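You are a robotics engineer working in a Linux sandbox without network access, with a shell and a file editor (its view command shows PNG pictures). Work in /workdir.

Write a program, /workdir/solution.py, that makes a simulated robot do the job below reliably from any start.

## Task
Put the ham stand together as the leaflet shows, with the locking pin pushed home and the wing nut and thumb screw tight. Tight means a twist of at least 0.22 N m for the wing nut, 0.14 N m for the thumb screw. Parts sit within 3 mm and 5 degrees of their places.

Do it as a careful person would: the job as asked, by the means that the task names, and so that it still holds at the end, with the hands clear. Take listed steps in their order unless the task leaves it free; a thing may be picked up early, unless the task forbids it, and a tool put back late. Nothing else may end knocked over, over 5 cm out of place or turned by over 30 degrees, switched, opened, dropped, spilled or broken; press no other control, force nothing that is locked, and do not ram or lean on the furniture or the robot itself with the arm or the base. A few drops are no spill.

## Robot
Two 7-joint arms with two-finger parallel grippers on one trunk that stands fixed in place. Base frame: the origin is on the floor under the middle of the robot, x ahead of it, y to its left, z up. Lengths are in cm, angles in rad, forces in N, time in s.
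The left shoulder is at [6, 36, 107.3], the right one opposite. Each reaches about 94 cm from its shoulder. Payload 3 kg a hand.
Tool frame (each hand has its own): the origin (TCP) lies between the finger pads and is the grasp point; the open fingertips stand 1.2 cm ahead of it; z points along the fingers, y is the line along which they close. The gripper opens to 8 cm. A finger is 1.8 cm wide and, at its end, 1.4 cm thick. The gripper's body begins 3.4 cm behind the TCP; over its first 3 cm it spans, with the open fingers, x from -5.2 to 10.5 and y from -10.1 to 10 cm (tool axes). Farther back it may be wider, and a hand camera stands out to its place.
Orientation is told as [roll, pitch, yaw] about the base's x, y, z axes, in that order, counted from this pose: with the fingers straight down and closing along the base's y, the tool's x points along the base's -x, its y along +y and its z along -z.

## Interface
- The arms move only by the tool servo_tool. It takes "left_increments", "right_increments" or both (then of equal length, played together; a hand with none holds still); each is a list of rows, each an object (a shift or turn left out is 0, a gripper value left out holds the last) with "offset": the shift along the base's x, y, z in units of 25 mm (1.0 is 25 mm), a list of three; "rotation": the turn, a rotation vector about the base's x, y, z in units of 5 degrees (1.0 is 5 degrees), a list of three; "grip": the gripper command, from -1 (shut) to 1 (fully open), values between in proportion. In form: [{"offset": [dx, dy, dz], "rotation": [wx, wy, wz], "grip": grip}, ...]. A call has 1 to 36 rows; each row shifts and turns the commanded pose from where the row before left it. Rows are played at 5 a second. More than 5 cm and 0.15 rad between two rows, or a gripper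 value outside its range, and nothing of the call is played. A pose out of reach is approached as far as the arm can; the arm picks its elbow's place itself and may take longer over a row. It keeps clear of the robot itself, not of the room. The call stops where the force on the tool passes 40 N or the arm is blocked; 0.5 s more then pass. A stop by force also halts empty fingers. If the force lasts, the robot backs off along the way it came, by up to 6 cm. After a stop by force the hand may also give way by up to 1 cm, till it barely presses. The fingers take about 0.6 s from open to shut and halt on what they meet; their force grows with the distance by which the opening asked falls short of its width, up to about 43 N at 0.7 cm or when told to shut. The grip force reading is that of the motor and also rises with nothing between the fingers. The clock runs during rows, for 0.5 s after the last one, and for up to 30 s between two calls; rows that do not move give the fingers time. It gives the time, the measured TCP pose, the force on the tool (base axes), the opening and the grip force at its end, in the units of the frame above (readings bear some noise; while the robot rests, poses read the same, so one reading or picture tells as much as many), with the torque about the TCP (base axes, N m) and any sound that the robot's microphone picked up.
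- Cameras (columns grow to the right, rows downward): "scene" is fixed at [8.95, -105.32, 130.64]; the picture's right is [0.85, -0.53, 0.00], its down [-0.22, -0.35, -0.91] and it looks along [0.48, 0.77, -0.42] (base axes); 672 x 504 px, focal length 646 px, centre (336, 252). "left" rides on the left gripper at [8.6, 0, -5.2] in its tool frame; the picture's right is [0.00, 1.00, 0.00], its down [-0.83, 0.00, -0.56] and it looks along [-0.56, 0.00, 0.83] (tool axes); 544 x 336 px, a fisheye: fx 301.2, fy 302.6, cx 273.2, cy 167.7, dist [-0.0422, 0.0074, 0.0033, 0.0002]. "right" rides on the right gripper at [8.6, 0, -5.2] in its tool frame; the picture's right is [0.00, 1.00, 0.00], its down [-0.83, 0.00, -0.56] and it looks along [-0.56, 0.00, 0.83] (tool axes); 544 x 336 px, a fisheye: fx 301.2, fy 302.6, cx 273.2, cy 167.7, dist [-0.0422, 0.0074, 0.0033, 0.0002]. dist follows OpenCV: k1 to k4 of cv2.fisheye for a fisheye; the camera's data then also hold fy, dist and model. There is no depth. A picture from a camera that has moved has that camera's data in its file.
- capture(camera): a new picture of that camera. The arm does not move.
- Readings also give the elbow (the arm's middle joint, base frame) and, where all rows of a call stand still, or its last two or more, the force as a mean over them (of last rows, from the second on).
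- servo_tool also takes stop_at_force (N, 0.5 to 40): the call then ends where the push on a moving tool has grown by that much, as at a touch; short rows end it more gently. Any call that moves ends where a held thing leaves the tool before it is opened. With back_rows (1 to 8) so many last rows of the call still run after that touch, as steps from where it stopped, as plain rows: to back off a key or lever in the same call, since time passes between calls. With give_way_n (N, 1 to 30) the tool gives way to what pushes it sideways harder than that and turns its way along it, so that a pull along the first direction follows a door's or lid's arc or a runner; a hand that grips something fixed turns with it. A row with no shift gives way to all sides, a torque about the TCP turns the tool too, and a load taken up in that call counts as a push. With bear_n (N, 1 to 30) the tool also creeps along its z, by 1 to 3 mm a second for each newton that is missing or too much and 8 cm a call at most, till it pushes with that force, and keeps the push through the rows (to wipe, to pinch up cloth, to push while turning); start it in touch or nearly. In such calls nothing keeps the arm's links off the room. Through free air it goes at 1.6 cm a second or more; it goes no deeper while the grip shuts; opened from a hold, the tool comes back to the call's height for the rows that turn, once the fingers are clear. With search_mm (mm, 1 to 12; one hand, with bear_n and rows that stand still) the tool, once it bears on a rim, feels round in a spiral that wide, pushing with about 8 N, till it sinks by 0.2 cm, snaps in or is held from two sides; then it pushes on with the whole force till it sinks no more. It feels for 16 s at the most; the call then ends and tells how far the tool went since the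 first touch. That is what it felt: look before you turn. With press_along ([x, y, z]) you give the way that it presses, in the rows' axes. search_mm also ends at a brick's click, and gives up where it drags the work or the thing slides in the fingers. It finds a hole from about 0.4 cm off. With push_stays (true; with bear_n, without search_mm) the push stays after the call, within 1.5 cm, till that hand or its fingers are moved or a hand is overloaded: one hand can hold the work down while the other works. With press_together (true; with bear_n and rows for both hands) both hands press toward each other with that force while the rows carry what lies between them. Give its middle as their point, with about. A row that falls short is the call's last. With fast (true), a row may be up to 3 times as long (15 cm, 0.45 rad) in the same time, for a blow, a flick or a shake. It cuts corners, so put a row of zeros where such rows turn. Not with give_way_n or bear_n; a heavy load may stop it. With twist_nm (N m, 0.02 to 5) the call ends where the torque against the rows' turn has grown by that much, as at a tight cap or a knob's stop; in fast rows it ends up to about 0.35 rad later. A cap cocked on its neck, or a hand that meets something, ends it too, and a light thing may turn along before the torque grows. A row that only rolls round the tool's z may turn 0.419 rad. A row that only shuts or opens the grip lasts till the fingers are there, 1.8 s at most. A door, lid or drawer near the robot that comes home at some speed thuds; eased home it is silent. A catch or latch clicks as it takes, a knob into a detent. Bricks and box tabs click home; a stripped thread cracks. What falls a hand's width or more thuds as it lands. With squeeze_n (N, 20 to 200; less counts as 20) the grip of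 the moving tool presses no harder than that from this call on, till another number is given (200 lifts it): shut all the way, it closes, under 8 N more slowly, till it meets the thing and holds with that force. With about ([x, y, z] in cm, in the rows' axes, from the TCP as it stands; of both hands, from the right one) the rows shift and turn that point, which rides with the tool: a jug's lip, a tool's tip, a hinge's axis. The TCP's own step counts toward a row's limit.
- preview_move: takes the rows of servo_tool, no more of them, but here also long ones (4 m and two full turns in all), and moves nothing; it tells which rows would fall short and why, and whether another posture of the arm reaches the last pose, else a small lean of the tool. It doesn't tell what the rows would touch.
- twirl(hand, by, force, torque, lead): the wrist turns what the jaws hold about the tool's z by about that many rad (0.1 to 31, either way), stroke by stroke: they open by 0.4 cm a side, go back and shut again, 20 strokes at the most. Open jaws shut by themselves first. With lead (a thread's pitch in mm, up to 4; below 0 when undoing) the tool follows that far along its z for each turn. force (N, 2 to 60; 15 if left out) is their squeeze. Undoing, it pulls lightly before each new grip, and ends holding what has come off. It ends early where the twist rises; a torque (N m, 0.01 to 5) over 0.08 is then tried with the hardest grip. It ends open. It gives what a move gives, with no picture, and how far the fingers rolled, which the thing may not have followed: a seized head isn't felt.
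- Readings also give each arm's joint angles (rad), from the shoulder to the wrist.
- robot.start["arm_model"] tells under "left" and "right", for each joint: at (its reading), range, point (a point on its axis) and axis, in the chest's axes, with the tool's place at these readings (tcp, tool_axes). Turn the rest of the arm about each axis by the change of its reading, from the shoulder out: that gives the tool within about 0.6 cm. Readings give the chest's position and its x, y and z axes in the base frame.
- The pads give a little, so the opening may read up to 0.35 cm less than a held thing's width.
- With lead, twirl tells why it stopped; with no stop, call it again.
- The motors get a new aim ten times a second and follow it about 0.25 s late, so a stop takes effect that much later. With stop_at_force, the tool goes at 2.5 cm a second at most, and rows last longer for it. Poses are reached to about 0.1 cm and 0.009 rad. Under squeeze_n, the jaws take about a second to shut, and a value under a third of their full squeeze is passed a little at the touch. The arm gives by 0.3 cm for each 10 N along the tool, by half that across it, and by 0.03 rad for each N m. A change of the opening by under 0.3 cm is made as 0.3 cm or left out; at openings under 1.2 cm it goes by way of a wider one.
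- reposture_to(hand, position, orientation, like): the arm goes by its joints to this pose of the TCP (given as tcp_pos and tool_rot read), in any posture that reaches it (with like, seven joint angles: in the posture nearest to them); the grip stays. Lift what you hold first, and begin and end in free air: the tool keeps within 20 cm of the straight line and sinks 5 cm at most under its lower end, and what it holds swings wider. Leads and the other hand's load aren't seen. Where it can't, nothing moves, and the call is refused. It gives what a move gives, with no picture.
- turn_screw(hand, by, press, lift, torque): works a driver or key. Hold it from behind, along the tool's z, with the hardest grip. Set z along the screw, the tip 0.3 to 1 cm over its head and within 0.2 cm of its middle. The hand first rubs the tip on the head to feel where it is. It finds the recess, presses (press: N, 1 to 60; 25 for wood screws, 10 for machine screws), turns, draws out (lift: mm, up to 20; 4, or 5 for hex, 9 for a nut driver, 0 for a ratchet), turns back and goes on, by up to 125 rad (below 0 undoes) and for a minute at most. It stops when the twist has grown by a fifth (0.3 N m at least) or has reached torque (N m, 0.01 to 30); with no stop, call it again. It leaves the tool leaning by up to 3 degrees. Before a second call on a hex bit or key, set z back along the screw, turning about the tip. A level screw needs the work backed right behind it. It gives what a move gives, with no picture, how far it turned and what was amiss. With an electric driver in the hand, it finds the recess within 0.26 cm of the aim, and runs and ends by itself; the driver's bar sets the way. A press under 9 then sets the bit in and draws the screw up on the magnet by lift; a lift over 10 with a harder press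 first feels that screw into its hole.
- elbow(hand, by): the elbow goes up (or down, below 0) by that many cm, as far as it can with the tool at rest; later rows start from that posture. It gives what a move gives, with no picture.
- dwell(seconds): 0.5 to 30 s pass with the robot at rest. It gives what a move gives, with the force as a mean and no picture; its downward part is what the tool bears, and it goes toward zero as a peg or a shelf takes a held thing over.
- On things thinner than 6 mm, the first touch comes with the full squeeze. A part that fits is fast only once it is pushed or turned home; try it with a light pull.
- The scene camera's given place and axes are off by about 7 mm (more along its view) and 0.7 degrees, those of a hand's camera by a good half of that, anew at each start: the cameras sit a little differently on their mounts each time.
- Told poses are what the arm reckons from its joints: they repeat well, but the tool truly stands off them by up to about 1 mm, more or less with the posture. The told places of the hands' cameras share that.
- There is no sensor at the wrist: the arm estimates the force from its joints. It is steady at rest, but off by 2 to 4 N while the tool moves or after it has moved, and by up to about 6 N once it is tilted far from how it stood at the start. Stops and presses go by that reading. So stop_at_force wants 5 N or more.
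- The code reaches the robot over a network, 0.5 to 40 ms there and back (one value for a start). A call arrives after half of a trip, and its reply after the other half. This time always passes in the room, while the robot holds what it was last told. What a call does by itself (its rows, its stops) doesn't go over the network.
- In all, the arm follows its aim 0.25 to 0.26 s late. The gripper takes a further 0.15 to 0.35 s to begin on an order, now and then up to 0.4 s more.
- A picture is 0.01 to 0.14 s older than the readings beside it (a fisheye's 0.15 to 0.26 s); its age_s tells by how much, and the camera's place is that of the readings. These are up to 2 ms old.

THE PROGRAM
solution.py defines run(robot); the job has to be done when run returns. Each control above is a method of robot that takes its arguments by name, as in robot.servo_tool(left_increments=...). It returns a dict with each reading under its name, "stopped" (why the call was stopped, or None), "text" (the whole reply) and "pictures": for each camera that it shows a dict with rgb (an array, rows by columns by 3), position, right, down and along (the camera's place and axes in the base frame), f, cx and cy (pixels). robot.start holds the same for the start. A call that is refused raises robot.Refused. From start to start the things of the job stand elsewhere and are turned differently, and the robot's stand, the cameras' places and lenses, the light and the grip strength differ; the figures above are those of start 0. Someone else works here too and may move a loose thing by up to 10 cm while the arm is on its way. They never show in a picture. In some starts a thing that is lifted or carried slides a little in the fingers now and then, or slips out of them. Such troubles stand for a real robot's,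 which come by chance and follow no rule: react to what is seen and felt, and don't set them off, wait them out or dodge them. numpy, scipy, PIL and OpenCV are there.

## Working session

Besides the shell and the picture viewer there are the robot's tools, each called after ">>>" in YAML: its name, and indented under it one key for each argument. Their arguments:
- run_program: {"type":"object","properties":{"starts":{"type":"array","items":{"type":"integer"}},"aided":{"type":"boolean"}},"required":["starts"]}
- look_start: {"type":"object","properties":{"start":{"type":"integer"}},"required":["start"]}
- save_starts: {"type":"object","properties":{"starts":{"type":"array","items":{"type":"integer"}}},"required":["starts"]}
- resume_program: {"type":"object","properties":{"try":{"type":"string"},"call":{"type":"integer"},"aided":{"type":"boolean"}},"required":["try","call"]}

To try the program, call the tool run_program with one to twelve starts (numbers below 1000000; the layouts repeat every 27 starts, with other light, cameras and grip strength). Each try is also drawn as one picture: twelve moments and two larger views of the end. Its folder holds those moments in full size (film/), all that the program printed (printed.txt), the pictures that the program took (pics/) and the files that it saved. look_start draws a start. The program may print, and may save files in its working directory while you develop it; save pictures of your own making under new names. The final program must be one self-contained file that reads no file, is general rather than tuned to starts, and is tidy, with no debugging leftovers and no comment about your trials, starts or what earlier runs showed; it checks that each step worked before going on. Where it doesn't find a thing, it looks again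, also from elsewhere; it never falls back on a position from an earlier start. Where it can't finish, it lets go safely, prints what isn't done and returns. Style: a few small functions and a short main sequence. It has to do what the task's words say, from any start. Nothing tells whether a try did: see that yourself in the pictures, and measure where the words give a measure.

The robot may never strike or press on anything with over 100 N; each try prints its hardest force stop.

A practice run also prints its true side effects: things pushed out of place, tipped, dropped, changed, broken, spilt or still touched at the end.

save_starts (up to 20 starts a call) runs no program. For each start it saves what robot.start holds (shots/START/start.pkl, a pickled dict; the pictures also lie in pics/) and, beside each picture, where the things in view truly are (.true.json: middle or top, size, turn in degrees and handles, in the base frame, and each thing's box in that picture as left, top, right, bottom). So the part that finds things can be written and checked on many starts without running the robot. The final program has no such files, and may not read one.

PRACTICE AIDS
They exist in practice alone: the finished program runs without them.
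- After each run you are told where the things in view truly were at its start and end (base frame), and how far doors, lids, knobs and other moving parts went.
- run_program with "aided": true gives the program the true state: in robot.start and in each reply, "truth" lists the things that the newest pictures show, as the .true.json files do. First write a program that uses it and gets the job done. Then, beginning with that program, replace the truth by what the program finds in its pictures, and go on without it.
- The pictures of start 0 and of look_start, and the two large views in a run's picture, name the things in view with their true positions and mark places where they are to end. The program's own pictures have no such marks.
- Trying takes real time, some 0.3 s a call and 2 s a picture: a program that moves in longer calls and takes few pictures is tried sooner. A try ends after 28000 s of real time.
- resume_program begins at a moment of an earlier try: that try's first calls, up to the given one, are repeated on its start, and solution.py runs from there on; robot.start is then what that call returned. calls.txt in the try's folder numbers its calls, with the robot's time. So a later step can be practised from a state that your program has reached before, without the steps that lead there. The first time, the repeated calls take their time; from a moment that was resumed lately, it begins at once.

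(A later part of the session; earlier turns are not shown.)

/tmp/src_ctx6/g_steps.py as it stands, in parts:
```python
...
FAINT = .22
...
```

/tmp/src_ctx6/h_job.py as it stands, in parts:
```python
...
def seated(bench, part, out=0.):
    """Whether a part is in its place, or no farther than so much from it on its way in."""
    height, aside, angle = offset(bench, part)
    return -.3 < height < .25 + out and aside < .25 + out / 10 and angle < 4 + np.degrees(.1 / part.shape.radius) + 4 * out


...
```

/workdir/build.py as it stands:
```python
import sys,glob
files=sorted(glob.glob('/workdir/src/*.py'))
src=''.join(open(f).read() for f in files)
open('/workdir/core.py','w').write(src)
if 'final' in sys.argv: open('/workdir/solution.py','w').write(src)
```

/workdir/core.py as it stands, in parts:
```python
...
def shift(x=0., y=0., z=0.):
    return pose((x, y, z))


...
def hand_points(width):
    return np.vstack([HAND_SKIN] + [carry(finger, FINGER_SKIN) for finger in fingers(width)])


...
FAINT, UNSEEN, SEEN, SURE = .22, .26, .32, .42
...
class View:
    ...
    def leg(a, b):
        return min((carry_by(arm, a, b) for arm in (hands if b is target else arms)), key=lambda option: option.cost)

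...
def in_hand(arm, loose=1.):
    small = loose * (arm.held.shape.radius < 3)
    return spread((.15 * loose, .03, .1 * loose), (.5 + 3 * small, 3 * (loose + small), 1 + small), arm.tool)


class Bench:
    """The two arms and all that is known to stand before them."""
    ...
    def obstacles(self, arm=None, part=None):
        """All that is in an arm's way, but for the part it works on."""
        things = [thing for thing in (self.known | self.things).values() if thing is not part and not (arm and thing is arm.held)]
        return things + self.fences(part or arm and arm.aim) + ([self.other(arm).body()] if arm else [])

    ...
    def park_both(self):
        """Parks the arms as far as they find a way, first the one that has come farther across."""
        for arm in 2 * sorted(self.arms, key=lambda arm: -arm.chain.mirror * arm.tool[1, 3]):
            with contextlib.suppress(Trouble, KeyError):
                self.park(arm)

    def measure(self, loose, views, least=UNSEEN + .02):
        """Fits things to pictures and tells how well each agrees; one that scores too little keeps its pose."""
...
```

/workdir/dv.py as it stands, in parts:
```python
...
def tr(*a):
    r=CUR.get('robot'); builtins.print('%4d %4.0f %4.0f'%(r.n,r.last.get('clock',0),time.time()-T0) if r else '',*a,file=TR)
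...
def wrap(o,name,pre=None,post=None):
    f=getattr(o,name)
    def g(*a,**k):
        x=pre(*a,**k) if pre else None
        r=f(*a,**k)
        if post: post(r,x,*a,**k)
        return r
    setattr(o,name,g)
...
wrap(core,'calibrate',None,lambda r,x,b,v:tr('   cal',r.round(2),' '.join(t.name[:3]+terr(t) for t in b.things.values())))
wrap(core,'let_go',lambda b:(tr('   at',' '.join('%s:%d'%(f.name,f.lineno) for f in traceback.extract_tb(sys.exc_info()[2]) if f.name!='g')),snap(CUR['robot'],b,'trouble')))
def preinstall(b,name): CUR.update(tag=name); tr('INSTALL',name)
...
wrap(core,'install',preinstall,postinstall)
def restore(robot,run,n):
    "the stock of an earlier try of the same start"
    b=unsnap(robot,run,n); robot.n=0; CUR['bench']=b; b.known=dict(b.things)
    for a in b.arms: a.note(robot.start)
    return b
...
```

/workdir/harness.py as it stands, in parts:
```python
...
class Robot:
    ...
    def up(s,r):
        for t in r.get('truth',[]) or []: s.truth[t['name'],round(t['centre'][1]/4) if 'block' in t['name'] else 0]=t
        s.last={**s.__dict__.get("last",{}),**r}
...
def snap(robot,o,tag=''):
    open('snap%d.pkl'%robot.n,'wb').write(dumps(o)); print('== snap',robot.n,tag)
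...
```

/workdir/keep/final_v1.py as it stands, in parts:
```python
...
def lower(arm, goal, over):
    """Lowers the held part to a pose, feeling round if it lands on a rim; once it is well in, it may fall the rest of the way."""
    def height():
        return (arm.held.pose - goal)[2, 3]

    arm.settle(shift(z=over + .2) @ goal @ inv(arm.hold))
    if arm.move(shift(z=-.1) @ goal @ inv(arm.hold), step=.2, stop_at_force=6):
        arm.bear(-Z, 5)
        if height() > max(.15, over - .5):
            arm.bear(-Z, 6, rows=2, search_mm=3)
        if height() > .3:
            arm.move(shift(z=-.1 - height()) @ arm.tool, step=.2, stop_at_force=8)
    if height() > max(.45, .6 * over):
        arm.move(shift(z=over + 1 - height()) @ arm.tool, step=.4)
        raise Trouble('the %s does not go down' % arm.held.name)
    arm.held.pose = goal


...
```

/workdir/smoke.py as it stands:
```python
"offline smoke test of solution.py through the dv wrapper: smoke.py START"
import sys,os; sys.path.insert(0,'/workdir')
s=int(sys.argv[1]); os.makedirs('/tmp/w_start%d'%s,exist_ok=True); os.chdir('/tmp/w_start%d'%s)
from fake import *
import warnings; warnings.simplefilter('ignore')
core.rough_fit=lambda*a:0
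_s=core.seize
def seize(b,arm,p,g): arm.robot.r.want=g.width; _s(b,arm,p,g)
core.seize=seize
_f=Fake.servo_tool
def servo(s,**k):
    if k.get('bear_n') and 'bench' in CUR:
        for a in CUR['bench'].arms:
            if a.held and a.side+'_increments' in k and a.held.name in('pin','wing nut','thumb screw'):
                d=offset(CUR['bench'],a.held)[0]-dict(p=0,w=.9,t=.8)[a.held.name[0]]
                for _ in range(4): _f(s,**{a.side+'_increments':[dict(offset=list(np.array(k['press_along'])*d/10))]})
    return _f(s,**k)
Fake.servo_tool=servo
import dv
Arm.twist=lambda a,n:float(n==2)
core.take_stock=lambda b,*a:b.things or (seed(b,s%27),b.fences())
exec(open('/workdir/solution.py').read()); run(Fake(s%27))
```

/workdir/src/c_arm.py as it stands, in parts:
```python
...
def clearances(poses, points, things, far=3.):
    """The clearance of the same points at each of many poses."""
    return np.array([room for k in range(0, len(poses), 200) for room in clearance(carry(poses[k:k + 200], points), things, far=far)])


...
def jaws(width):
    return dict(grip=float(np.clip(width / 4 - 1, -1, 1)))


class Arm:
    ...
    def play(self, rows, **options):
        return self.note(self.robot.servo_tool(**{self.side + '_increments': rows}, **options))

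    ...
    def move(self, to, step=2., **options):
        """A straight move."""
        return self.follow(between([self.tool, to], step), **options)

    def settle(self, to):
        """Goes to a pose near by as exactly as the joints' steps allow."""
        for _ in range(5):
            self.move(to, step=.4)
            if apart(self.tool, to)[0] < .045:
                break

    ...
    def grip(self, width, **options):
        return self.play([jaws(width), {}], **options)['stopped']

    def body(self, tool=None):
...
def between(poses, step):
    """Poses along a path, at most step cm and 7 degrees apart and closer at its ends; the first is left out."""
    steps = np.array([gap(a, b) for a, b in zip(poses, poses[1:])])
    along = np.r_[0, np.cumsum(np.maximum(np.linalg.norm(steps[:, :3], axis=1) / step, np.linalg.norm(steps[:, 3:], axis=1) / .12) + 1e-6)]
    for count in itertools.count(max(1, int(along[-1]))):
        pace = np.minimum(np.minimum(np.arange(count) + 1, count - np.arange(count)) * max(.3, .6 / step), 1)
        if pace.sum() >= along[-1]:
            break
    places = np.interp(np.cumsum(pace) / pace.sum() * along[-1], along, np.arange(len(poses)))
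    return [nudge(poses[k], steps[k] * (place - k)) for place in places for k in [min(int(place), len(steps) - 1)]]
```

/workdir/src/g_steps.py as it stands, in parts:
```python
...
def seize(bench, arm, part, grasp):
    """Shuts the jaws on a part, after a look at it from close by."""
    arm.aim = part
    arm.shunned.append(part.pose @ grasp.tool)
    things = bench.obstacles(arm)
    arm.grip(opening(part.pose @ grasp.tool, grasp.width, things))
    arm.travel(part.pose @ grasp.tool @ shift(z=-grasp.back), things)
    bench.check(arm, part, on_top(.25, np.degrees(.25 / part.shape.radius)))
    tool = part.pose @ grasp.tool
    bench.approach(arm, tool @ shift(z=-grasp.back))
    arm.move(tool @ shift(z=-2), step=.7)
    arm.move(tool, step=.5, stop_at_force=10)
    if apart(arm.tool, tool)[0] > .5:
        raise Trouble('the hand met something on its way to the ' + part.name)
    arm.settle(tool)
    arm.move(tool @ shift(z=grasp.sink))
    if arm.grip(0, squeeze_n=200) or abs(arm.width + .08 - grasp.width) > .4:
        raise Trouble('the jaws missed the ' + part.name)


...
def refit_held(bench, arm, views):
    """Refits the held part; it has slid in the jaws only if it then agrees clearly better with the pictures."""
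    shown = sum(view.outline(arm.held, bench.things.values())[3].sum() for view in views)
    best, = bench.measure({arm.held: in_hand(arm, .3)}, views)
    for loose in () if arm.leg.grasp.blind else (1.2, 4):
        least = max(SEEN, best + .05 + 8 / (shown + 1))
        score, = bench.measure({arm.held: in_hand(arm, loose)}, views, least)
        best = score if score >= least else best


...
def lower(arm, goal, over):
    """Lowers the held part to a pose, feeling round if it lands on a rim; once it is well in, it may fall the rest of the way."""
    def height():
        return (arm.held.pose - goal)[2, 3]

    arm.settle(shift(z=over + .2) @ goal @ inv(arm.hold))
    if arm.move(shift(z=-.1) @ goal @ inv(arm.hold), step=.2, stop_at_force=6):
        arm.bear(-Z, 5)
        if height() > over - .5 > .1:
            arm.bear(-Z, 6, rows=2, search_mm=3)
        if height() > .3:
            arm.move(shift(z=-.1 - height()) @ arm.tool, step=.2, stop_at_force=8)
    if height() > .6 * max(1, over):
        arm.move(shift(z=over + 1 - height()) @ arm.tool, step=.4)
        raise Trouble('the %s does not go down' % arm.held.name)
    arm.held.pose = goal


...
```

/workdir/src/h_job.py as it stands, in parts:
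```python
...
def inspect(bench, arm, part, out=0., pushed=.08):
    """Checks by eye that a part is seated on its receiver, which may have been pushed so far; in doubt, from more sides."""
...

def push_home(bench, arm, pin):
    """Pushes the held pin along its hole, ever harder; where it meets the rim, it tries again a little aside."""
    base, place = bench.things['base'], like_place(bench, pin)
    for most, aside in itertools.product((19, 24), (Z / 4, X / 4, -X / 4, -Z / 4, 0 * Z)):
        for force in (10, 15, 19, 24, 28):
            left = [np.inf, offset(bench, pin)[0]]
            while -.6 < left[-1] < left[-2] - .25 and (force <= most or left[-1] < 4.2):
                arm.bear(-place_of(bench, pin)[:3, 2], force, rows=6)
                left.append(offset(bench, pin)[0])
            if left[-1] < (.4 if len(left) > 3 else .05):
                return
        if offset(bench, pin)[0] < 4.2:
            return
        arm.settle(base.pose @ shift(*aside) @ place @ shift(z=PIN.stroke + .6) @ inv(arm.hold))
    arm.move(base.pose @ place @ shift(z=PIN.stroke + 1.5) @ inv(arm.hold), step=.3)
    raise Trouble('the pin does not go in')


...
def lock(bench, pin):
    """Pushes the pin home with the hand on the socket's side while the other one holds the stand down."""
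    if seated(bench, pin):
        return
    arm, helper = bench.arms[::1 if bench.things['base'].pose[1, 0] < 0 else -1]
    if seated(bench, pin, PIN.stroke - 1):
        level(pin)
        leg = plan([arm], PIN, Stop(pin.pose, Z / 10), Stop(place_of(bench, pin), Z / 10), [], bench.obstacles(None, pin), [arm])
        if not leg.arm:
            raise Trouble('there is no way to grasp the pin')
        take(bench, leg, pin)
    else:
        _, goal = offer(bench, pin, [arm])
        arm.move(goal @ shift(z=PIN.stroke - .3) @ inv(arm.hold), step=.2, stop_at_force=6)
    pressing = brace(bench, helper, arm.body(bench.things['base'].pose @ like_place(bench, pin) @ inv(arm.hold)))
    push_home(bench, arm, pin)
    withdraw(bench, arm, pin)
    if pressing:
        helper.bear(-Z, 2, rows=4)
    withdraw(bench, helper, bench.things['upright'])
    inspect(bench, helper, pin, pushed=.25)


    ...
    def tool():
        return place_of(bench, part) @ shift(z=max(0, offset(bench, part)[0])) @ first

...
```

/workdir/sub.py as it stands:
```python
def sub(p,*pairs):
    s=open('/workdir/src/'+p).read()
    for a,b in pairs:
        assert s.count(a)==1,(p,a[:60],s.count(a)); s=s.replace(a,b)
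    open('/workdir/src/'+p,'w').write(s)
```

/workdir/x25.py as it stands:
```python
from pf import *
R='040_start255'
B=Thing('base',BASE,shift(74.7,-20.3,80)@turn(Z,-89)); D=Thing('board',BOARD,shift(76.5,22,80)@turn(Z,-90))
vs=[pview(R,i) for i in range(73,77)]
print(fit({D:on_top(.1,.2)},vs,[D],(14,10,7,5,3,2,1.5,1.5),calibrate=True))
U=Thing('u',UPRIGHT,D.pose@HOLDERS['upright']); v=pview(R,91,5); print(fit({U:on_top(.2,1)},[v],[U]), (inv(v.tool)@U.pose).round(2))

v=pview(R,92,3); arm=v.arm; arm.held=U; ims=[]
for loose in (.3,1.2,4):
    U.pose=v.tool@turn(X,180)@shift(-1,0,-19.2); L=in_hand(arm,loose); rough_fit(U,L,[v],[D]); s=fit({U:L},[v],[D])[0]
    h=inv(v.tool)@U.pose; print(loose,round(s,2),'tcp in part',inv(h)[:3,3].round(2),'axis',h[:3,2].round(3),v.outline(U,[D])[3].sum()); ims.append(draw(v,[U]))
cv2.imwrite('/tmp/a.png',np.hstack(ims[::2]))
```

View /tmp/a.png

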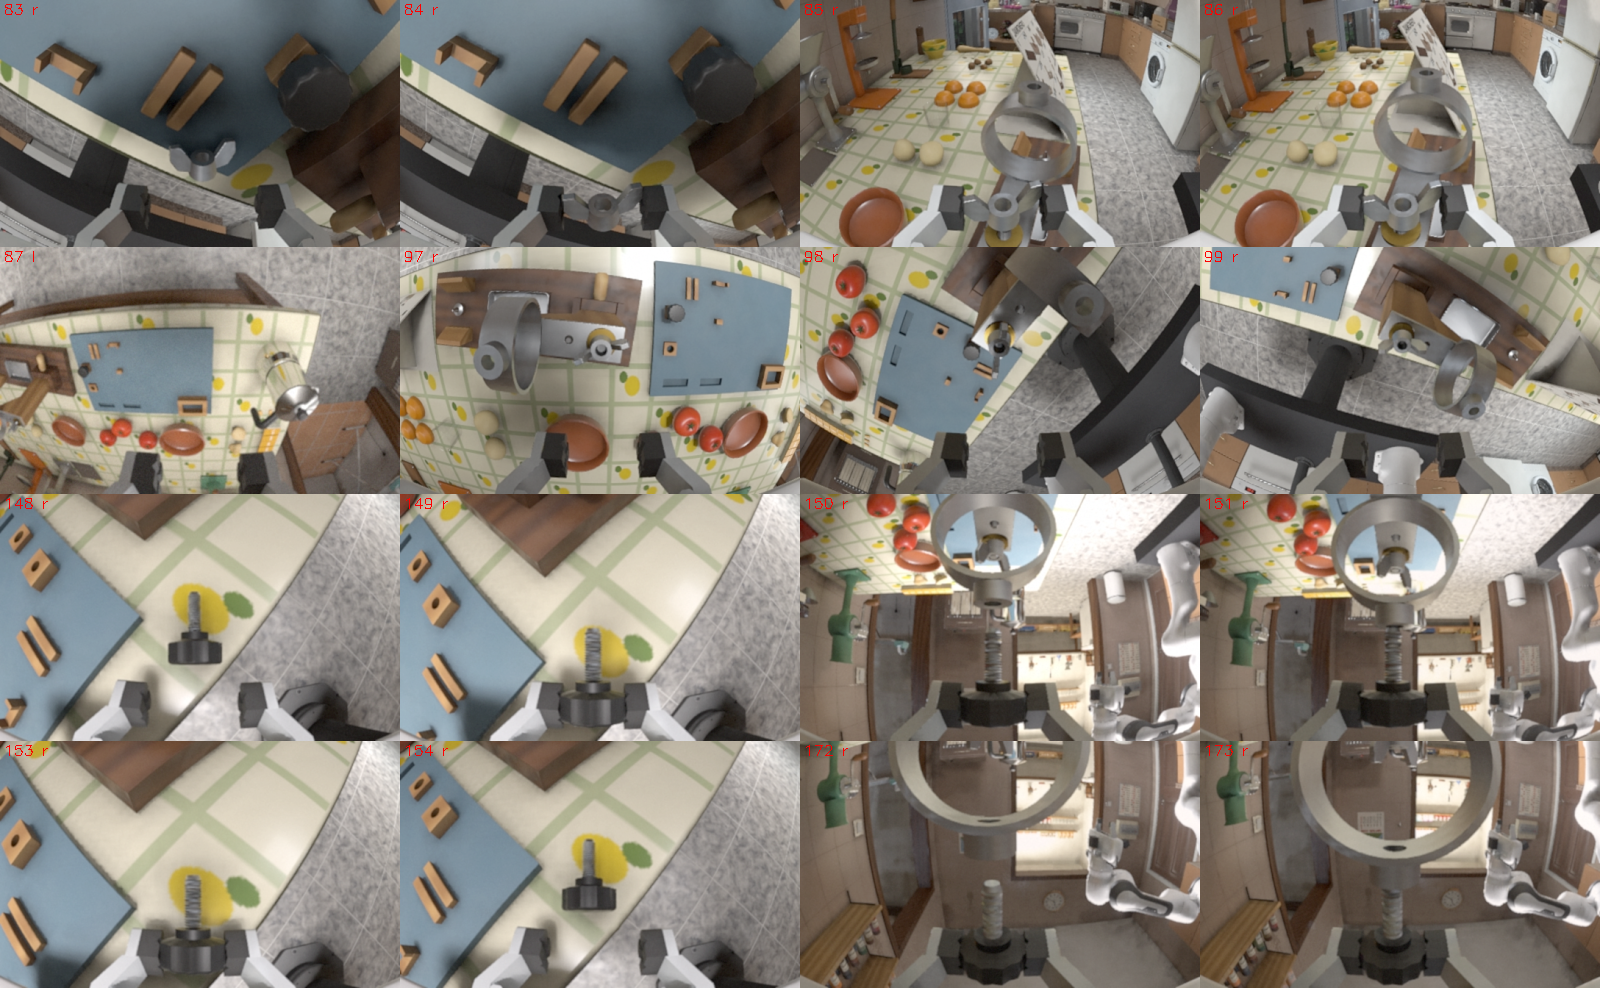

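```bash
cd /workdir; cat > p.py <<'EOF'
from sub import sub
sub('g_steps.py',
("        if height() > over - .5 > .1:\n", "        if height() > max(.15, over - .5):\n"),
("    if height() > .6 * max(1, over):\n", "    if height() > max(.45, .6 * over):\n"),
('''    """Shuts the jaws on a part, after a look at it from close by."""''',
 '''    """Shuts the jaws on a part, after a look at it from close by, with the fingertips just clear of what it lies on."""'''),
("""    arm.settle(tool)
    arm.move(tool @ shift(z=grasp.sink))
    if arm.grip(0, squeeze_n=200) or abs(arm.width + .08 - grasp.width) > .4:
""", """    depths = np.arange(-.1, grasp.sink + .01, .05)
    rooms = clearances(tool @ [shift(z=depth) for depth in depths], hand_points(grasp.width), bench.obstacles(arm, part), .2)
    arm.settle(tool @ shift(z=depths[np.argmax(rooms + depths / 4)]))
    arm.grip(0, squeeze_n=200)
    if abs(arm.width + .08 - grasp.width) > .4:
"""),
("""    for loose in () if arm.leg.grasp.blind else (1.2, 4):
        least = max(SEEN, best + .05 + 8 / (shown + 1))
        score, = bench.measure({arm.held: in_hand(arm, loose)}, views, least)
        best = score if score >= least else best
""", """    for loose in () if arm.leg.grasp.blind else (1.2, 4, 9):
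        if loose < 9 or best < UNSEEN and arm.held.shape.radius > 3:
            least = max(SEEN, best + .05 + 8 / (shown + 1))
            score, = bench.measure({arm.held: in_hand(arm, loose)}, views, least)
            best = score if score >= least else best
"""))
sub('c_arm.py',
("""        return self.play([jaws(width), {}], **options)['stopped']
""", '''        """Sets the jaws; should the fingertips jam on something, a little higher up."""
        for _ in range(3):
            if not self.play([jaws(width), {}], **options)['stopped']:
                return
            self.move(shift(z=.2) @ self.tool)
'''),
("* max(.3, .6 / step), 1)", "* .6 / step, 1)"))
sub('h_job.py',
('''def push_home(bench, arm, pin):
    """Pushes the held pin along its hole, ever harder; where it meets the rim, it tries again a little aside."""
''', '''def push_home(bench, arm, pin, firmly):
    """Pushes the held pin along its hole, ever harder and at last firmly; where it meets the rim, it tries again a little aside."""
'''),
("while -.6 < left[-1] < left[-2] - .25 and", "while -1.5 < left[-1] < left[-2] - .25 and"),
("""            if left[-1] < (.4 if len(left) > 3 else .05):
""", """            if left[-1] < .2 and force >= firmly:
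"""),
("""    if seated(bench, pin):
        return
""", """    if seated(bench, pin, -.1):
        return
"""),
("    push_home(bench, arm, pin)\n", "    push_home(bench, arm, pin, 19 if pressing else 28)\n"),
("inspect(bench, helper, pin, pushed=.25)", "inspect(bench, helper, pin, -.04, .25 if pressing else .4)"))
s=open('dv.py').read()
s=s.replace("snap(CUR['robot'],b,'trouble')))","[tr('   arm',a.side,a.tool[:3,3].round(1),a.tool[:3,2].round(2),CUR['robot'].last[a.side+'_joint angles']) for a in b.arms],snap(CUR['robot'],b,'trouble')))")
s=s.replace("def restore(","wrap(Arm,'travel',lambda arm,to,th:CUR.get('tag')=='pin' and tr('   travel',arm.side,to[:3,3].round(1),to[:3,2].round(2),to[:3,0].round(2)))\ndef restore(")
open('dv.py','w').write(s)
EOF
python p.py; python build.py; OMP_NUM_THREADS=1 python - <<'EOF'
s=open('x25.py').read().replace('(.3,1.2,4)','(4,9,9)')
exec(s)
EOF
cat > solution.py <<'EOF'
import sys; sys.path.insert(0,'/workdir')
from dv import *
core.ATTEMPTS=4
_t=Bench.to_do
Bench.to_do=lambda b:sorted(_t(b),key=lambda n:n not in('upright','pin'))
class Done(BaseException): pass
_i=core.install
def install(b,name):
    _i(b,name)
    if name=='pin': b.park_both(); raise Done
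core.install=install
@go
def run(robot):
    try: core.run(robot)
    except Done: pass
EOF
cp solution.py sol_pin.py; OMP_NUM_THREADS=1 timeout 500 python smoke.py 2 2>&1 | tail -5; tail -30 /tmp/w_start2/trace.txt | cut -c1-170
```

```text
[0.49359893]
[0.54546033] [[ 1.000e+00  0.000e+00 -1.000e-02 -8.800e-01]
 [ 0.000e+00 -9.900e-01 -1.200e-01  2.300e+00]
 [-1.000e-02  1.200e-01 -9.900e-01  2.452e+01]
 [ 0.000e+00  0.000e+00  0.000e+00  1.000e+00]]
4 0.33 tcp in part [ 1.010e+00 -1.000e-02  2.079e+01] axis [ 0.009 -0.004 -1.   ] 1045.7919747237133
9 0.29 tcp in part [ 1.38 -0.07 20.56] axis [ 0.1   -0.006 -0.995] 915.0145600843656
9 0.29 tcp in part [ 1.38 -0.07 20.56] axis [ 0.1   -0.006 -0.995] 915.0145600843656
97 clock 0 real 13
  58    0    4    shut right 1.88 0.0 [0.0, 0.0, 0.0]
  61    0    4     fit@refit_held v11 pin 0.50 d[0. 0. 0.] [0. 0. 0.] e
  61    0    4     fit@refit_held v11 pin 0.50 d[0. 0. 0.] [0. 0. 0.] e
  61    0    4     fit@refit_held v11 pin 0.50 d[0. 0. 0.] [0. 0. 0.] e
  61    0    4    held 1.88 tilt 30
  61    0    4    travel right [ 68.9 -29.9  85.5] [-0.5  -0.   -0.87] [ 0.87  0.   -0.5 ]
  63    0    5    travel left [ 59.9 -18.6  98.3] [ 0.09 -0.49 -0.87] [-0.15  0.85 -0.5 ]
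  70    0    5     fit@refit_held v14 pin 0.50 d[0. 0. 0.] [0. 0. 0.] e
  70    0    5     fit@refit_held v14 pin 0.50 d[0. 0. 0.] [0. 0. 0.] e
  70    0    5     fit@refit_held v14 pin 0.50 d[0. 0. 0.] [0. 0. 0.] e
  70    0    5     fit@align v14 base 0.50 d[0. 0. 0.] [0. 0. 0.] e
  75    0    5     fit@refit_held v16 pin 0.50 d[0. 0. 0.] [0. 0. 0.] e
  75    0    5     fit@refit_held v16 pin 0.50 d[0. 0. 0.] [0. 0. 0.] e
  75    0    5     fit@refit_held v16 pin 0.50 d[0. 0. 0.] [0. 0. 0.] e
  75    0    5     fit@align v16 base 0.50 d[0. 0. 0.] [0. 0. 0.] e
  78    0    5    shut left 1.88 0.1 [0.0, 0.0, 0.0]
  78    0    5    travel left [ 50.9 -29.9  89.5] [ 0.5   0.   -0.87] [-0.87  0.   -0.5 ]
  81    0   10    bear right 10  [-5.2 -0.   0. ] [-0. -0. -0.] [[0.0, 0.0, 0.0], [0.0, 0.0, 0.0]] [-0.  0.  0.]
  82    0   10    bear right 10  [ 0. -0.  0.] [ 0.  0. -0.] [[0.0, 0.0, 0.0], [0.0, 0.0, 0.0]] [-0.  0.  0.]
  83    0   10    bear right 15  [ 0.  0. -0.] [0. 0. 0.] [[0.0, 0.0, 0.0], [0.0, 0.0, 0.0]] [-0.  0.  0.]
  84    0   10    bear right 19  [0. 0. 0.] [0. 0. 0.] [[0.0, 0.0, 0.0], [0.0, 0.0, 0.0]] [-0.  0.  0.]
  85    0   10    bear right 24  [ 0. -0. -0.] [0. 0. 0.] [[0.0, 0.0, 0.0], [0.0, 0.0, 0.0]] [-0.  0.  0.]
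  86    0   10    bear right 28  [0. 0. 0.] [0. 0. 0.] [[0.0, 0.0, 0.0], [0.0, 0.0, 0.0]] [-0.  0.  0.]
  92    0   10     fit@inspect v17 pin 0.50 d[0. 0. 0.] [0. 0. 0.] e
  92    0   10     fit@inspect v17 base 0.50 d[0. 0. 0.] [0. 0. 0.] e
  92    0   10    inspected [-0.  0.  0.]
  92    0   10 == snap 92 pin
  92    0   10    travel left [ 36.  52. 116.] [ 0.  0. -1.] [-1.  0. -0.]
  95    0   12    travel right [ 36. -52. 116.] [ 0.  0. -1.] [-1.  0. -0.]
  97    0   13 clock 0 real 13
```

```bash
cd /workdir; python - <<'EOF'
import glob,re,collections,numpy as np
D=collections.defaultdict(list)
for f in glob.glob('runs/03[79]_start*/trace.txt'):
    rows=re.findall(r'(\d+) +\d+ +\d+ +fit@refit_held v(\d+) ([a-z ]+) (\d\.\d\d) d',open(f).read()); seen=collections.defaultdict(list)
    for n,v,name,s in rows: seen[n,v,name].append(float(s))
    for (n,v,name),s in seen.items(): D[name].append((s,f[5:17],v))
for k,v in D.items(): print(k,len(v),sorted(v)[:4])
EOF
```

```text
first block 72 [([0.12, 0.22, 0.26], '039_start225', '27'), ([0.35, 0.34, 0.34], '039_start231', '24'), ([0.36, 0.37, 0.37], '039_start225', '110'), ([0.39, 0.4, 0.44], '039_start225', '103')]
second block 88 [([0.35, 0.36, 0.35], '039_start242', '43'), ([0.36, 0.32, 0.3], '037_start170', '45'), ([0.36, 0.38, 0.38], '039_start232', '39'), ([0.37, 0.36, 0.36], '039_start217', '49')]
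spike 49 [([0.1, 0.39, 0.39], '039_start227', '38'), ([0.27, 0.28, 0.29], '039_start229', '41'), ([0.29, 0.29, 0.29], '039_start242', '48'), ([0.32, 0.31, 0.32], '039_start229', '42')]
dish 52 [([0.32, 0.33, 0.31], '039_start242', '51'), ([0.33, 0.37, 0.32], '039_start231', '42'), ([0.35, 0.38, 0.38], '039_start242', '52'), ([0.37, 0.38, 0.38], '039_start229', '69')]
upright 54 [([0.49, 0.48, 0.48], '039_start229', '94'), ([0.49, 0.49, 0.49], '037_start170', '33'), ([0.49, 0.5, 0.5], '039_start231', '47'), ([0.5, 0.5, 0.5], '037_start170', '60')]
pin 45 [([0.28, 0.57, 0.31], '039_start242', '61'), ([0.34, 0.56, 0.56], '039_start236', '64'), ([0.36, 0.54, 0.28], '039_start226', '72'), ([0.44, 0.44, 0.44], '039_start232', '83')]
collar 48 [([0.13, 0.13, 0.59], '039_start225', '186'), ([0.48, 0.48, 0.48], '037_start170', '73'), ([0.49, 0.49, 0.49], '039_start233', '64'), ([0.5, 0.5, 0.5], '037_start170', '72')]
washer 48 [([0.37, 0.52, 0.53], '039_start229', '115'), ([0.46, 0.47, 0.48], '039_start231', '66'), ([0.49, 0.52, 0.54], '037_start186', '92'), ([0.5, 0.49, 0.55], '037_start176', '66')]
wing nut 61 [([0.18, 0.19, 0.47], '039_start217', '88'), ([0.18, 0.21, 0.22], '037_start176', '86'), ([0.19, 0.24, 0.26], '037_start176', '85'), ([0.26, 0.22, 0.25], '037_start176', '84')]
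thumb screw 39 [([0.21, 0.2, 0.22], '039_start231', '103'), ([0.29, 0.3, 0.34], '037_start170', '91'), ([0.31, 0.32, 0.37], '039_start225', '218'), ([0.31, 0.44, 0.42], '039_start226', '118')]
```

```bash
cd /workdir; cat > p.py <<'EOF'
from sub import sub
sub('g_steps.py',
("""    for loose in () if arm.leg.grasp.blind else (1.2, 4, 9):
        if loose < 9 or best < UNSEEN and arm.held.shape.radius > 3:
            least = max(SEEN, best + .05 + 8 / (shown + 1))
            score, = bench.measure({arm.held: in_hand(arm, loose)}, views, least)
            best = score if score >= least else best
""","""    for loose in () if arm.leg.grasp.blind else (1.2, 4):
        least = max(SEEN if arm.held.shape.radius < 3 else FAINT, best + .05 + 8 / (shown + 1))
        score, = bench.measure({arm.held: in_hand(arm, loose)}, views, least)
        best = score if score >= least else best
"""))
EOF
python p.py; python build.py; OMP_NUM_THREADS=1 timeout 500 python smoke.py 22 2>&1 | tail -3
```

```text
99 clock 0 real 14
```

>>> run_program:
  starts: [245,265,274,295]
  aided: true

```text
start 245: the program ran to its end; ended at 614 s after 219 calls; force stops 1, the hardest at 40 N; side effects: ham base on the floor; picture: runs/043_start245/film.png
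truly, at the start (base frame, cm): ham stand base middle [67.2, -17.7, 83.5], turned 92.0 degrees; upright arm middle [77.8, 29.6, 92.4], turned 104.0 degrees; locking pin middle [60.6, 17.0, 83.2], turned -90.0 degrees; cradle block middle [76.4, 17.5, 83.6], turned -90.0 degrees; cradle block middle [76.4, 9.5, 83.6], turned -90.0 degrees; steel spike middle [69.5, 7.5, 82.9], turned -90.0 degrees; drip dish middle [58.7, 32.5, 82.4], turned -90.0 degrees; hoof collar middle [67.0, 26.5, 85.3], turned -90.0 degrees; brass washer middle [58.5, 11.3, 82.4], turned -90.0 degrees; wing nut middle [52.8, 11.1, 81.1], turned -179.0 degrees; thumb screw middle [63.0, 7.5, 82.5], turned -90.0 degrees; ham stand parts board middle [66.5, 22.0, 81.7], turned -90.0 degrees; coffee pot middle [64.0, 53.0, 90.0], turned -40.0 degrees; ball of churro dough middle [85.8, -29.7, 82.2], turned 180.0 degrees; small clay dish middle [90.0, -10.0, 81.8], turned 180.0 degrees; ball of churro dough middle [93.0, -29.7, 82.3], turned -180.0 degrees
truly, at the end (base frame, cm): ham stand base middle [46.8, -34.0, 2.1], turned 87.0 degrees; upright arm middle [91.1, 31.5, 85.2], turned 86.0 degrees; locking pin middle [60.6, 17.0, 83.2], turned -90.0 degrees; cradle block middle [76.4, 17.5, 83.6], turned -90.0 degrees; cradle block middle [76.4, 9.5, 83.6], turned -90.0 degrees; steel spike middle [69.5, 7.5, 82.9], turned -90.0 degrees; drip dish middle [58.7, 32.5, 82.4], turned -90.0 degrees; hoof collar middle [67.0, 26.5, 85.3], turned -90.0 degrees; brass washer middle [58.5, 11.2, 82.4], turned -90.0 degrees; wing nut middle [52.8, 11.1, 81.1], turned -179.0 degrees; thumb screw middle [63.0, 7.5, 82.5], turned -90.0 degrees; coffee pot middle [65.7, 54.1, 90.0], turned -57.0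 degrees; leaflet middle [67.6, -62.6, 93.3], turned -86.0 degrees
98 Trouble: the base does not slide
139 Trouble: the board and the base are not clear in the pictures
178 Trouble: the board and the base are not clear in the pictures
215 Trouble: the board and the base are not clear in the pictures
219 Not done: upright, pin, first block, second block, spike, dish, collar, washer, wing nut, thumb screw
219 clock 614 real 946

start 265: the program ran to its end; ended at 696 s after 281 calls; force stops 0; side effects: none; picture: runs/043_start265/film.png
truly, at the start (base frame, cm): ham stand base middle [68.6, -13.3, 83.5], turned 104.0 degrees; upright arm middle [75.0, 37.1, 92.4], turned -90.0 degrees; locking pin middle [60.7, 22.0, 83.2], turned -90.0 degrees; cradle block middle [76.4, 22.5, 83.6], turned -90.0 degrees; cradle block middle [76.4, 14.5, 83.6], turned -90.0 degrees; steel spike middle [69.5, 12.5, 82.9], turned -90.0 degrees; drip dish middle [55.9, 31.7, 82.4], turned 178.0 degrees; hoof collar middle [67.0, 31.5, 85.3], turned -90.0 degrees; brass washer middle [58.5, 16.2, 82.4], turned -90.0 degrees; wing nut middle [76.1, 28.9, 82.1], turned 171.0 degrees; thumb screw middle [63.0, 12.5, 82.5], turned -90.0 degrees; ham stand parts board middle [66.5, 27.0, 81.7], turned -90.0 degrees; coffee pot middle [64.0, 58.0, 90.0], turned -40.0 degrees; ripe tomato middle [84.7, 18.0, 82.4], turned -150.0 degrees; ripe tomato middle [90.1, 25.2, 82.5], turned -120.0 degrees; clay dish on the table middle [90.0, 36.0, 81.8], turned 180.0 degrees
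truly, at the end (base frame, cm): ham stand base middle [57.9, -11.4, 83.5], turned 90.0 degrees; upright arm middle [57.9, -22.5, 92.0], turned 90.0 degrees; locking pin middle [60.4, -24.9, 85.2], turned 91.0 degrees; cradle block middle [76.4, 22.5, 83.6], turned -90.0 degrees; cradle block middle [76.4, 14.5, 83.6], turned -90.0 degrees; steel spike middle [69.5, 12.5, 82.9], turned -90.0 degrees; drip dish middle [55.9, 31.7, 82.4], turned 178.0 degrees; hoof collar middle [67.0, 31.5, 85.3], turned -90.0 degrees; brass washer middle [58.5, 16.2, 82.4], turned -90.0 degrees; wing nut middle [76.1, 28.9, 82.1], turned 171.0 degrees; thumb screw middle [63.0, 12.5, 82.5], turned -90.0 degrees; coffee pot middle [64.0, 58.0, 90.0], turned -40.0 degrees; leaflet middle [64.6, -59.9, 93.3], turned -88.0 degrees
227 Trouble: the pin is not in its place
281 clock 696 real 992

start 274: the program ran to its end; ended at 556 s after 221 calls; force stops 0; side effects: none; picture: runs/043_start274/film.png
truly, at the start (base frame, cm): ham stand base middle [60.0, -12.5, 83.5], turned 91.0 degrees; upright arm middle [75.0, 37.1, 92.4], turned -90.0 degrees; locking pin middle [60.7, 22.0, 83.2], turned -90.0 degrees; cradle block middle [76.4, 22.5, 83.6], turned -90.0 degrees; cradle block middle [76.4, 14.5, 83.6], turned -90.0 degrees; steel spike middle [69.5, 12.5, 82.9], turned -90.0 degrees; drip dish middle [58.7, 37.5, 82.4], turned -90.0 degrees; hoof collar middle [67.0, 31.5, 85.3], turned -90.0 degrees; brass washer middle [58.5, 16.2, 82.4], turned -90.0 degrees; wing nut middle [55.0, 16.8, 82.1], turned 94.0 degrees; thumb screw middle [63.0, 12.5, 82.5], turned -90.0 degrees; ham stand parts board middle [66.5, 27.0, 81.7], turned -90.0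 degrees; ball of churro dough middle [85.8, -24.7, 82.2], turned 180.0 degrees; coffee pot middle [64.0, 58.0, 90.0], turned -40.0 degrees; leaflet middle [65.5, -58.1, 93.3], turned -95.0 degrees
truly, at the end (base frame, cm): ham stand base middle [57.5, -11.8, 83.5], turned 88.0 degrees; upright arm middle [57.2, -22.9, 92.0], turned 88.0 degrees; locking pin middle [59.6, -25.3, 85.2], turned 88.0 degrees; cradle block middle [76.4, 22.5, 83.6], turned -90.0 degrees; cradle block middle [76.4, 14.5, 83.6], turned -90.0 degrees; steel spike middle [69.5, 12.5, 82.9], turned -90.0 degrees; drip dish middle [58.7, 37.5, 82.4], turned -90.0 degrees; hoof collar middle [67.0, 31.5, 85.3], turned -90.0 degrees; brass washer middle [58.5, 16.2, 82.4], turned -90.0 degrees; wing nut middle [55.0, 16.8, 82.1], turned 94.0 degrees; thumb screw middle [63.0, 12.5, 82.5], turned -90.0 degrees; coffee pot middle [64.0, 58.0, 90.0], turned -40.0 degrees; leaflet middle [65.5, -58.1, 93.3], turned -95.0 degrees
221 clock 556 real 852

start 295: the program ran to its end; ended at 813 s after 336 calls; force stops 0; side effects: none; picture: runs/043_start295/film.png
truly, at the start (base frame, cm): ham stand base middle [72.0, -28.9, 83.5], turned 90.0 degrees; upright arm middle [75.0, 22.1, 92.4], turned -90.0 degrees; locking pin middle [60.7, 7.0, 83.2], turned -90.0 degrees; cradle block middle [76.4, 7.5, 83.6], turned -90.0 degrees; cradle block middle [76.4, -0.5, 83.6], turned -90.0 degrees; steel spike middle [69.5, -2.5, 82.9], turned -90.0 degrees; drip dish middle [55.9, 21.6, 82.4], turned -81.0 degrees; hoof collar middle [67.0, 16.5, 85.3], turned -90.0 degrees; brass washer middle [58.5, 1.2, 82.4], turned -90.0 degrees; wing nut middle [55.7, 10.0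, 82.1], turned 1.0 degrees; thumb screw middle [63.0, -2.5, 82.5], turned -90.0 degrees; ham stand parts board middle [66.5, 12.0, 81.7], turned -90.0 degrees; ball of churro dough middle [85.8, -39.7, 82.2], turned 180.0 degrees; coffee pot middle [64.0, 43.0, 90.0], turned -40.0 degrees; ripe tomato middle [84.7, 3.0, 82.4], turned -150.0 degrees; small clay dish middle [90.0, -20.0, 81.8], turned 180.0 degrees
truly, at the end (base frame, cm): ham stand base middle [56.6, -26.4, 83.5], turned 89.0 degrees; upright arm middle [56.3, -37.5, 92.0], turned 89.0 degrees; locking pin middle [58.8, -39.9, 85.2], turned 90.0 degrees; cradle block middle [76.4, 7.5, 83.6], turned -90.0 degrees; cradle block middle [76.4, -0.5, 83.6], turned -90.0 degrees; steel spike middle [69.5, -2.5, 82.9], turned -90.0 degrees; drip dish middle [55.9, 21.6, 82.4], turned -81.0 degrees; hoof collar middle [67.0, 16.5, 85.3], turned -90.0 degrees; brass washer middle [58.5, 1.2, 82.4], turned -90.0 degrees; wing nut middle [55.7, 10.0, 82.1], turned 1.0 degrees; thumb screw middle [63.0, -2.5, 82.5], turned -90.0 degrees; coffee pot middle [64.0, 43.0, 90.0], turned -40.0 degrees
truly, parts that move: churro maker crank turns from 0 (shut) to 360 (open) degrees: 0 at the start, 0 to 0 on the way, 0 at the end
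143 Trouble: the upright has slipped out
282 Trouble: the pin is not in its place
336 clock 813 real 1132
```

```bash
cd /workdir; ls runs | tail -8; wc -l src/*.py; cat runs/043_start245/printed.txt | tail -20; wc -l runs/043_start245/trace.txt; cat tt.py | head -30
```

```text
040_start265
040_start267
041_start257
042_start257
043_start245
043_start265
043_start274
043_start295
  185 src/a_geo.py
  150 src/b_parts.py
  283 src/c_arm.py
  212 src/d_see.py
  110 src/e_plan.py
  302 src/f_bench.py
  190 src/g_steps.py
  375 src/h_job.py
 1807 total
98 Trouble: the base does not slide
139 Trouble: the board and the base are not clear in the pictures
178 Trouble: the board and the base are not clear in the pictures
215 Trouble: the board and the base are not clear in the pictures
219 Not done: upright, pin, first block, second block, spike, dish, collar, washer, wing nut, thumb screw
219 clock 614 real 946
47 runs/043_start245/trace.txt
"tt.py RUN TROUBLE-WORDS [before] [after]: the trace round a trouble"
import sys,re
L=[l.rstrip() for l in open('/workdir/runs/%s/trace.txt'%sys.argv[1]) if 'd[0. 0. 0.] [0. 0. 0.]' not in l and '== snap' not in l]
b,a=(list(map(int,sys.argv[3:]))+[10,2][len(sys.argv)-3:])
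for i,l in enumerate(L):
    if sys.argv[2] in l:
        for m in L[max(0,i-b):i+a]: print(re.sub(r' +',' ',m[:5]+m[15:])[:230])
        print()
```

```bash
cd /workdir; cut -c1-260 runs/043_start245/trace.txt | head -50; ls runs/043_start245 runs/043_start245/pics | head -60
```

```text
   0    0    0 stock (None,)
  33   77  112    cal [0.45 0.52] boa bas[-0. -0.  0.]
  43  128  212     fit@scrutinize v12 upright 0.48 d[ 0.04 -0.03 -0.02] [-0.1 -0.  -0. ] e[-0.  -0.   0.1]
  43  128  224    close upright 0.48 [78.4 27.3 81.4]
  52  172  305     fit@scrutinize v15 collar 0.52 d[0.02 0.01 0.02] [-0.2 -0.1  0. ] e[-0.1  0.   0.1]
  52  172  313    close collar 0.52 [66.9 26.5 81.5]
  61  205  359     fit@scrutinize v18 wing nut 0.48 d[-0.04  0.04  0.19] [ 3.7 -0.4  0.5] e[-0.  -0.   0.1]
  61  205  365    close wing nut 0.48 [52.8  9.9 81.2]
  70  236  402     fit@scrutinize v21 dish 0.45 d[0.01 0.03 0.2 ] [-0.   1.  -0.3] e[-0.  -0.   0.1]
  70  236  403    close dish 0.45 [58.6 32.5 81.5]
  77  257  436    cal [0.58 0.52 0.49 0.48 0.53 0.52 0.49 0.51 0.53 0.55 0.48 0.52] boa bas[-0. -0.  0.] pin[-0.1  0.   0.1] spi[-0.1 -0.   0. ] fir[-0.1  0.   0.1] sec[-0.  0.  0.] thu[-0.   0.  -0.1] was[-0.1 -0.   0. ] upr[-0.  -0.   0.1] col[-0.1  0.1  0.1
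  77  257  436 == snap 77 stock
  83  284  465     fit@check v24 base 0.48 d[ 0.04  0.08 -0.03] [-0.1 -0.   0.1] e[ 0.   0.1 -0. ]
  94  296  485     fit@slide_base v27 base 0.45 d[ 1.04 -0.12  0.04] [-0.1 -0.  -4.6] e[ 0. -0.  0.]
  94  296  485     fit@slide_base v27 base 0.45 d[-0.83  0.08 -0.01] [-0.   0.1  3.4] e[ 0. -0.  0.]
  95  298  487    [95 servo_tool] stopped in row 2 (right hand): the force on the tool passed its limit at 40 N (the readings are from after the stop); the commanded pose is now the measured one
  97  298  489     fit@slide_base v28 base 0.47 d[ 1.07 -0.08  0.03] [-0.1 -0.  -4.6] e[-0.1  0.   0. ]
  97  298  489     fit@slide_base v28 base 0.47 d[-0.81  0.07  0.01] [0.  0.1 3.5] e[-0.1  0.   0.1]
  98  301  492 Trouble: the base does not slide
  98  301  492    at run:1799 work:1786 slide_base:1525
  98  301  492    arm left [ 51.8  23.6 114. ] [-0.    0.01 -1.  ] [-0.019, -0.272, 0.26, 2.18, 0.066, 1.229, -1.361]
  98  301  492    arm right [ 56.7 -30.1  90.4] [-0.   -0.01 -1.  ] [-0.063, 0.155, 0.178, 2.358, -0.058, 0.634, -0.066]
  98  301  492 == snap 98 trouble
 104  320  514 stock ('upright',)
 139  404  646    cal [0.27 0.11] boa[-0.1  0.  -0. ] bas[  7.1 -12.5 -11.5]
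 139  404  646 Trouble: the board and the base are not clear in the pictures
 139  404  646    at run:1799 work:1783 take_stock:1229 find_tops:1166
 139  404  646    arm left [ 36.  52. 116.] [ 0. -0. -1.] [-0.813, -0.724, 0.246, 2.478, 0.171, 1.375, -0.656]
 139  404  646    arm right [43.1 21.8 97.4] [ 0.5   0.   -0.87] [1.0, 0.426, 0.082, 1.815, -0.735, 0.771, 1.576]
 139  404  646 == snap 139 trouble
 143  422  668 stock ('upright',)
 178  505  792    cal [0.34 0.12] boa[-0.1  0.   0. ] bas[  7.1 -12.9 -11.9]
 178  505  792 Trouble: the board and the base are not clear in the pictures
 178  505  792    at run:1799 work:1783 take_stock:1229 find_tops:1166
 178  505  792    arm left [ 36.  52. 116.] [ 0.01 -0.   -1.  ] [-0.463, -0.703, -0.024, 2.487, -0.014, 1.354, -0.473]
 178  505  792    arm right [45.1 32.8 97.5] [ 0.51  0.01 -0.86] [1.599, 0.885, -0.689, 1.29, 0.04, 0.866, 1.15]
 178  505  792 == snap 178 trouble
 183  528  821 stock ('upright',)
 215  604  935    cal [0.34 0.15] boa bas[-13.2   4.4 -22.5]
 215  604  935 Trouble: the board and the base are not clear in the pictures
 215  604  935    at run:1799 work:1783 take_stock:1229 find_tops:1166
 215  604  935    arm left [ 36.  52. 116.] [ 0.  0. -1.] [-0.792, -0.724, 0.234, 2.484, 0.155, 1.37, -0.649]
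 215  604  935    arm right [ 43.   -1.8 112.4] [-0.08  0.48 -0.87] [0.082, -0.316, 0.492, 2.304, 0.731, 1.03, 1.625]
 215  604  935 == snap 215 trouble
 218  613  945    [218 servo_tool] heard: thud
 219  614  946 Not done: upright, pin, first block, second block, spike, dish, collar, washer, wing nut, thumb screw
 219  614  946 clock 614 real 946
runs/043_start245:
calls.txt
film
film.png
log.pkl
pics
printed.txt
snap139.pkl
snap178.pkl
snap215.pkl
snap77.pkl
snap98.pkl
solution.py
trace.txt

runs/043_start245/pics:
000_left.json
000_left.png
000_right.json
000_right.png
000_scene.json
000_scene.png
005_left.json
005_left.png
007_right.json
007_right.png
012_left.json
012_left.png
016_left.json
016_left.png
020_left.json
020_left.png
024_left.json
024_left.png
029_right.json
029_right.png
033_right.json
033_right.png
038_right.json
038_right.png
042_right.json
042_right.png
047_left.json
047_left.png
051_left.json
051_left.png
055_left.json
055_left.png
059_left.json
059_left.png
062_left.json
062_left.png
066_left.json
066_left.png
070_left.json
070_left.png
073_left.json
073_left.png
077_left.json
077_left.png
```

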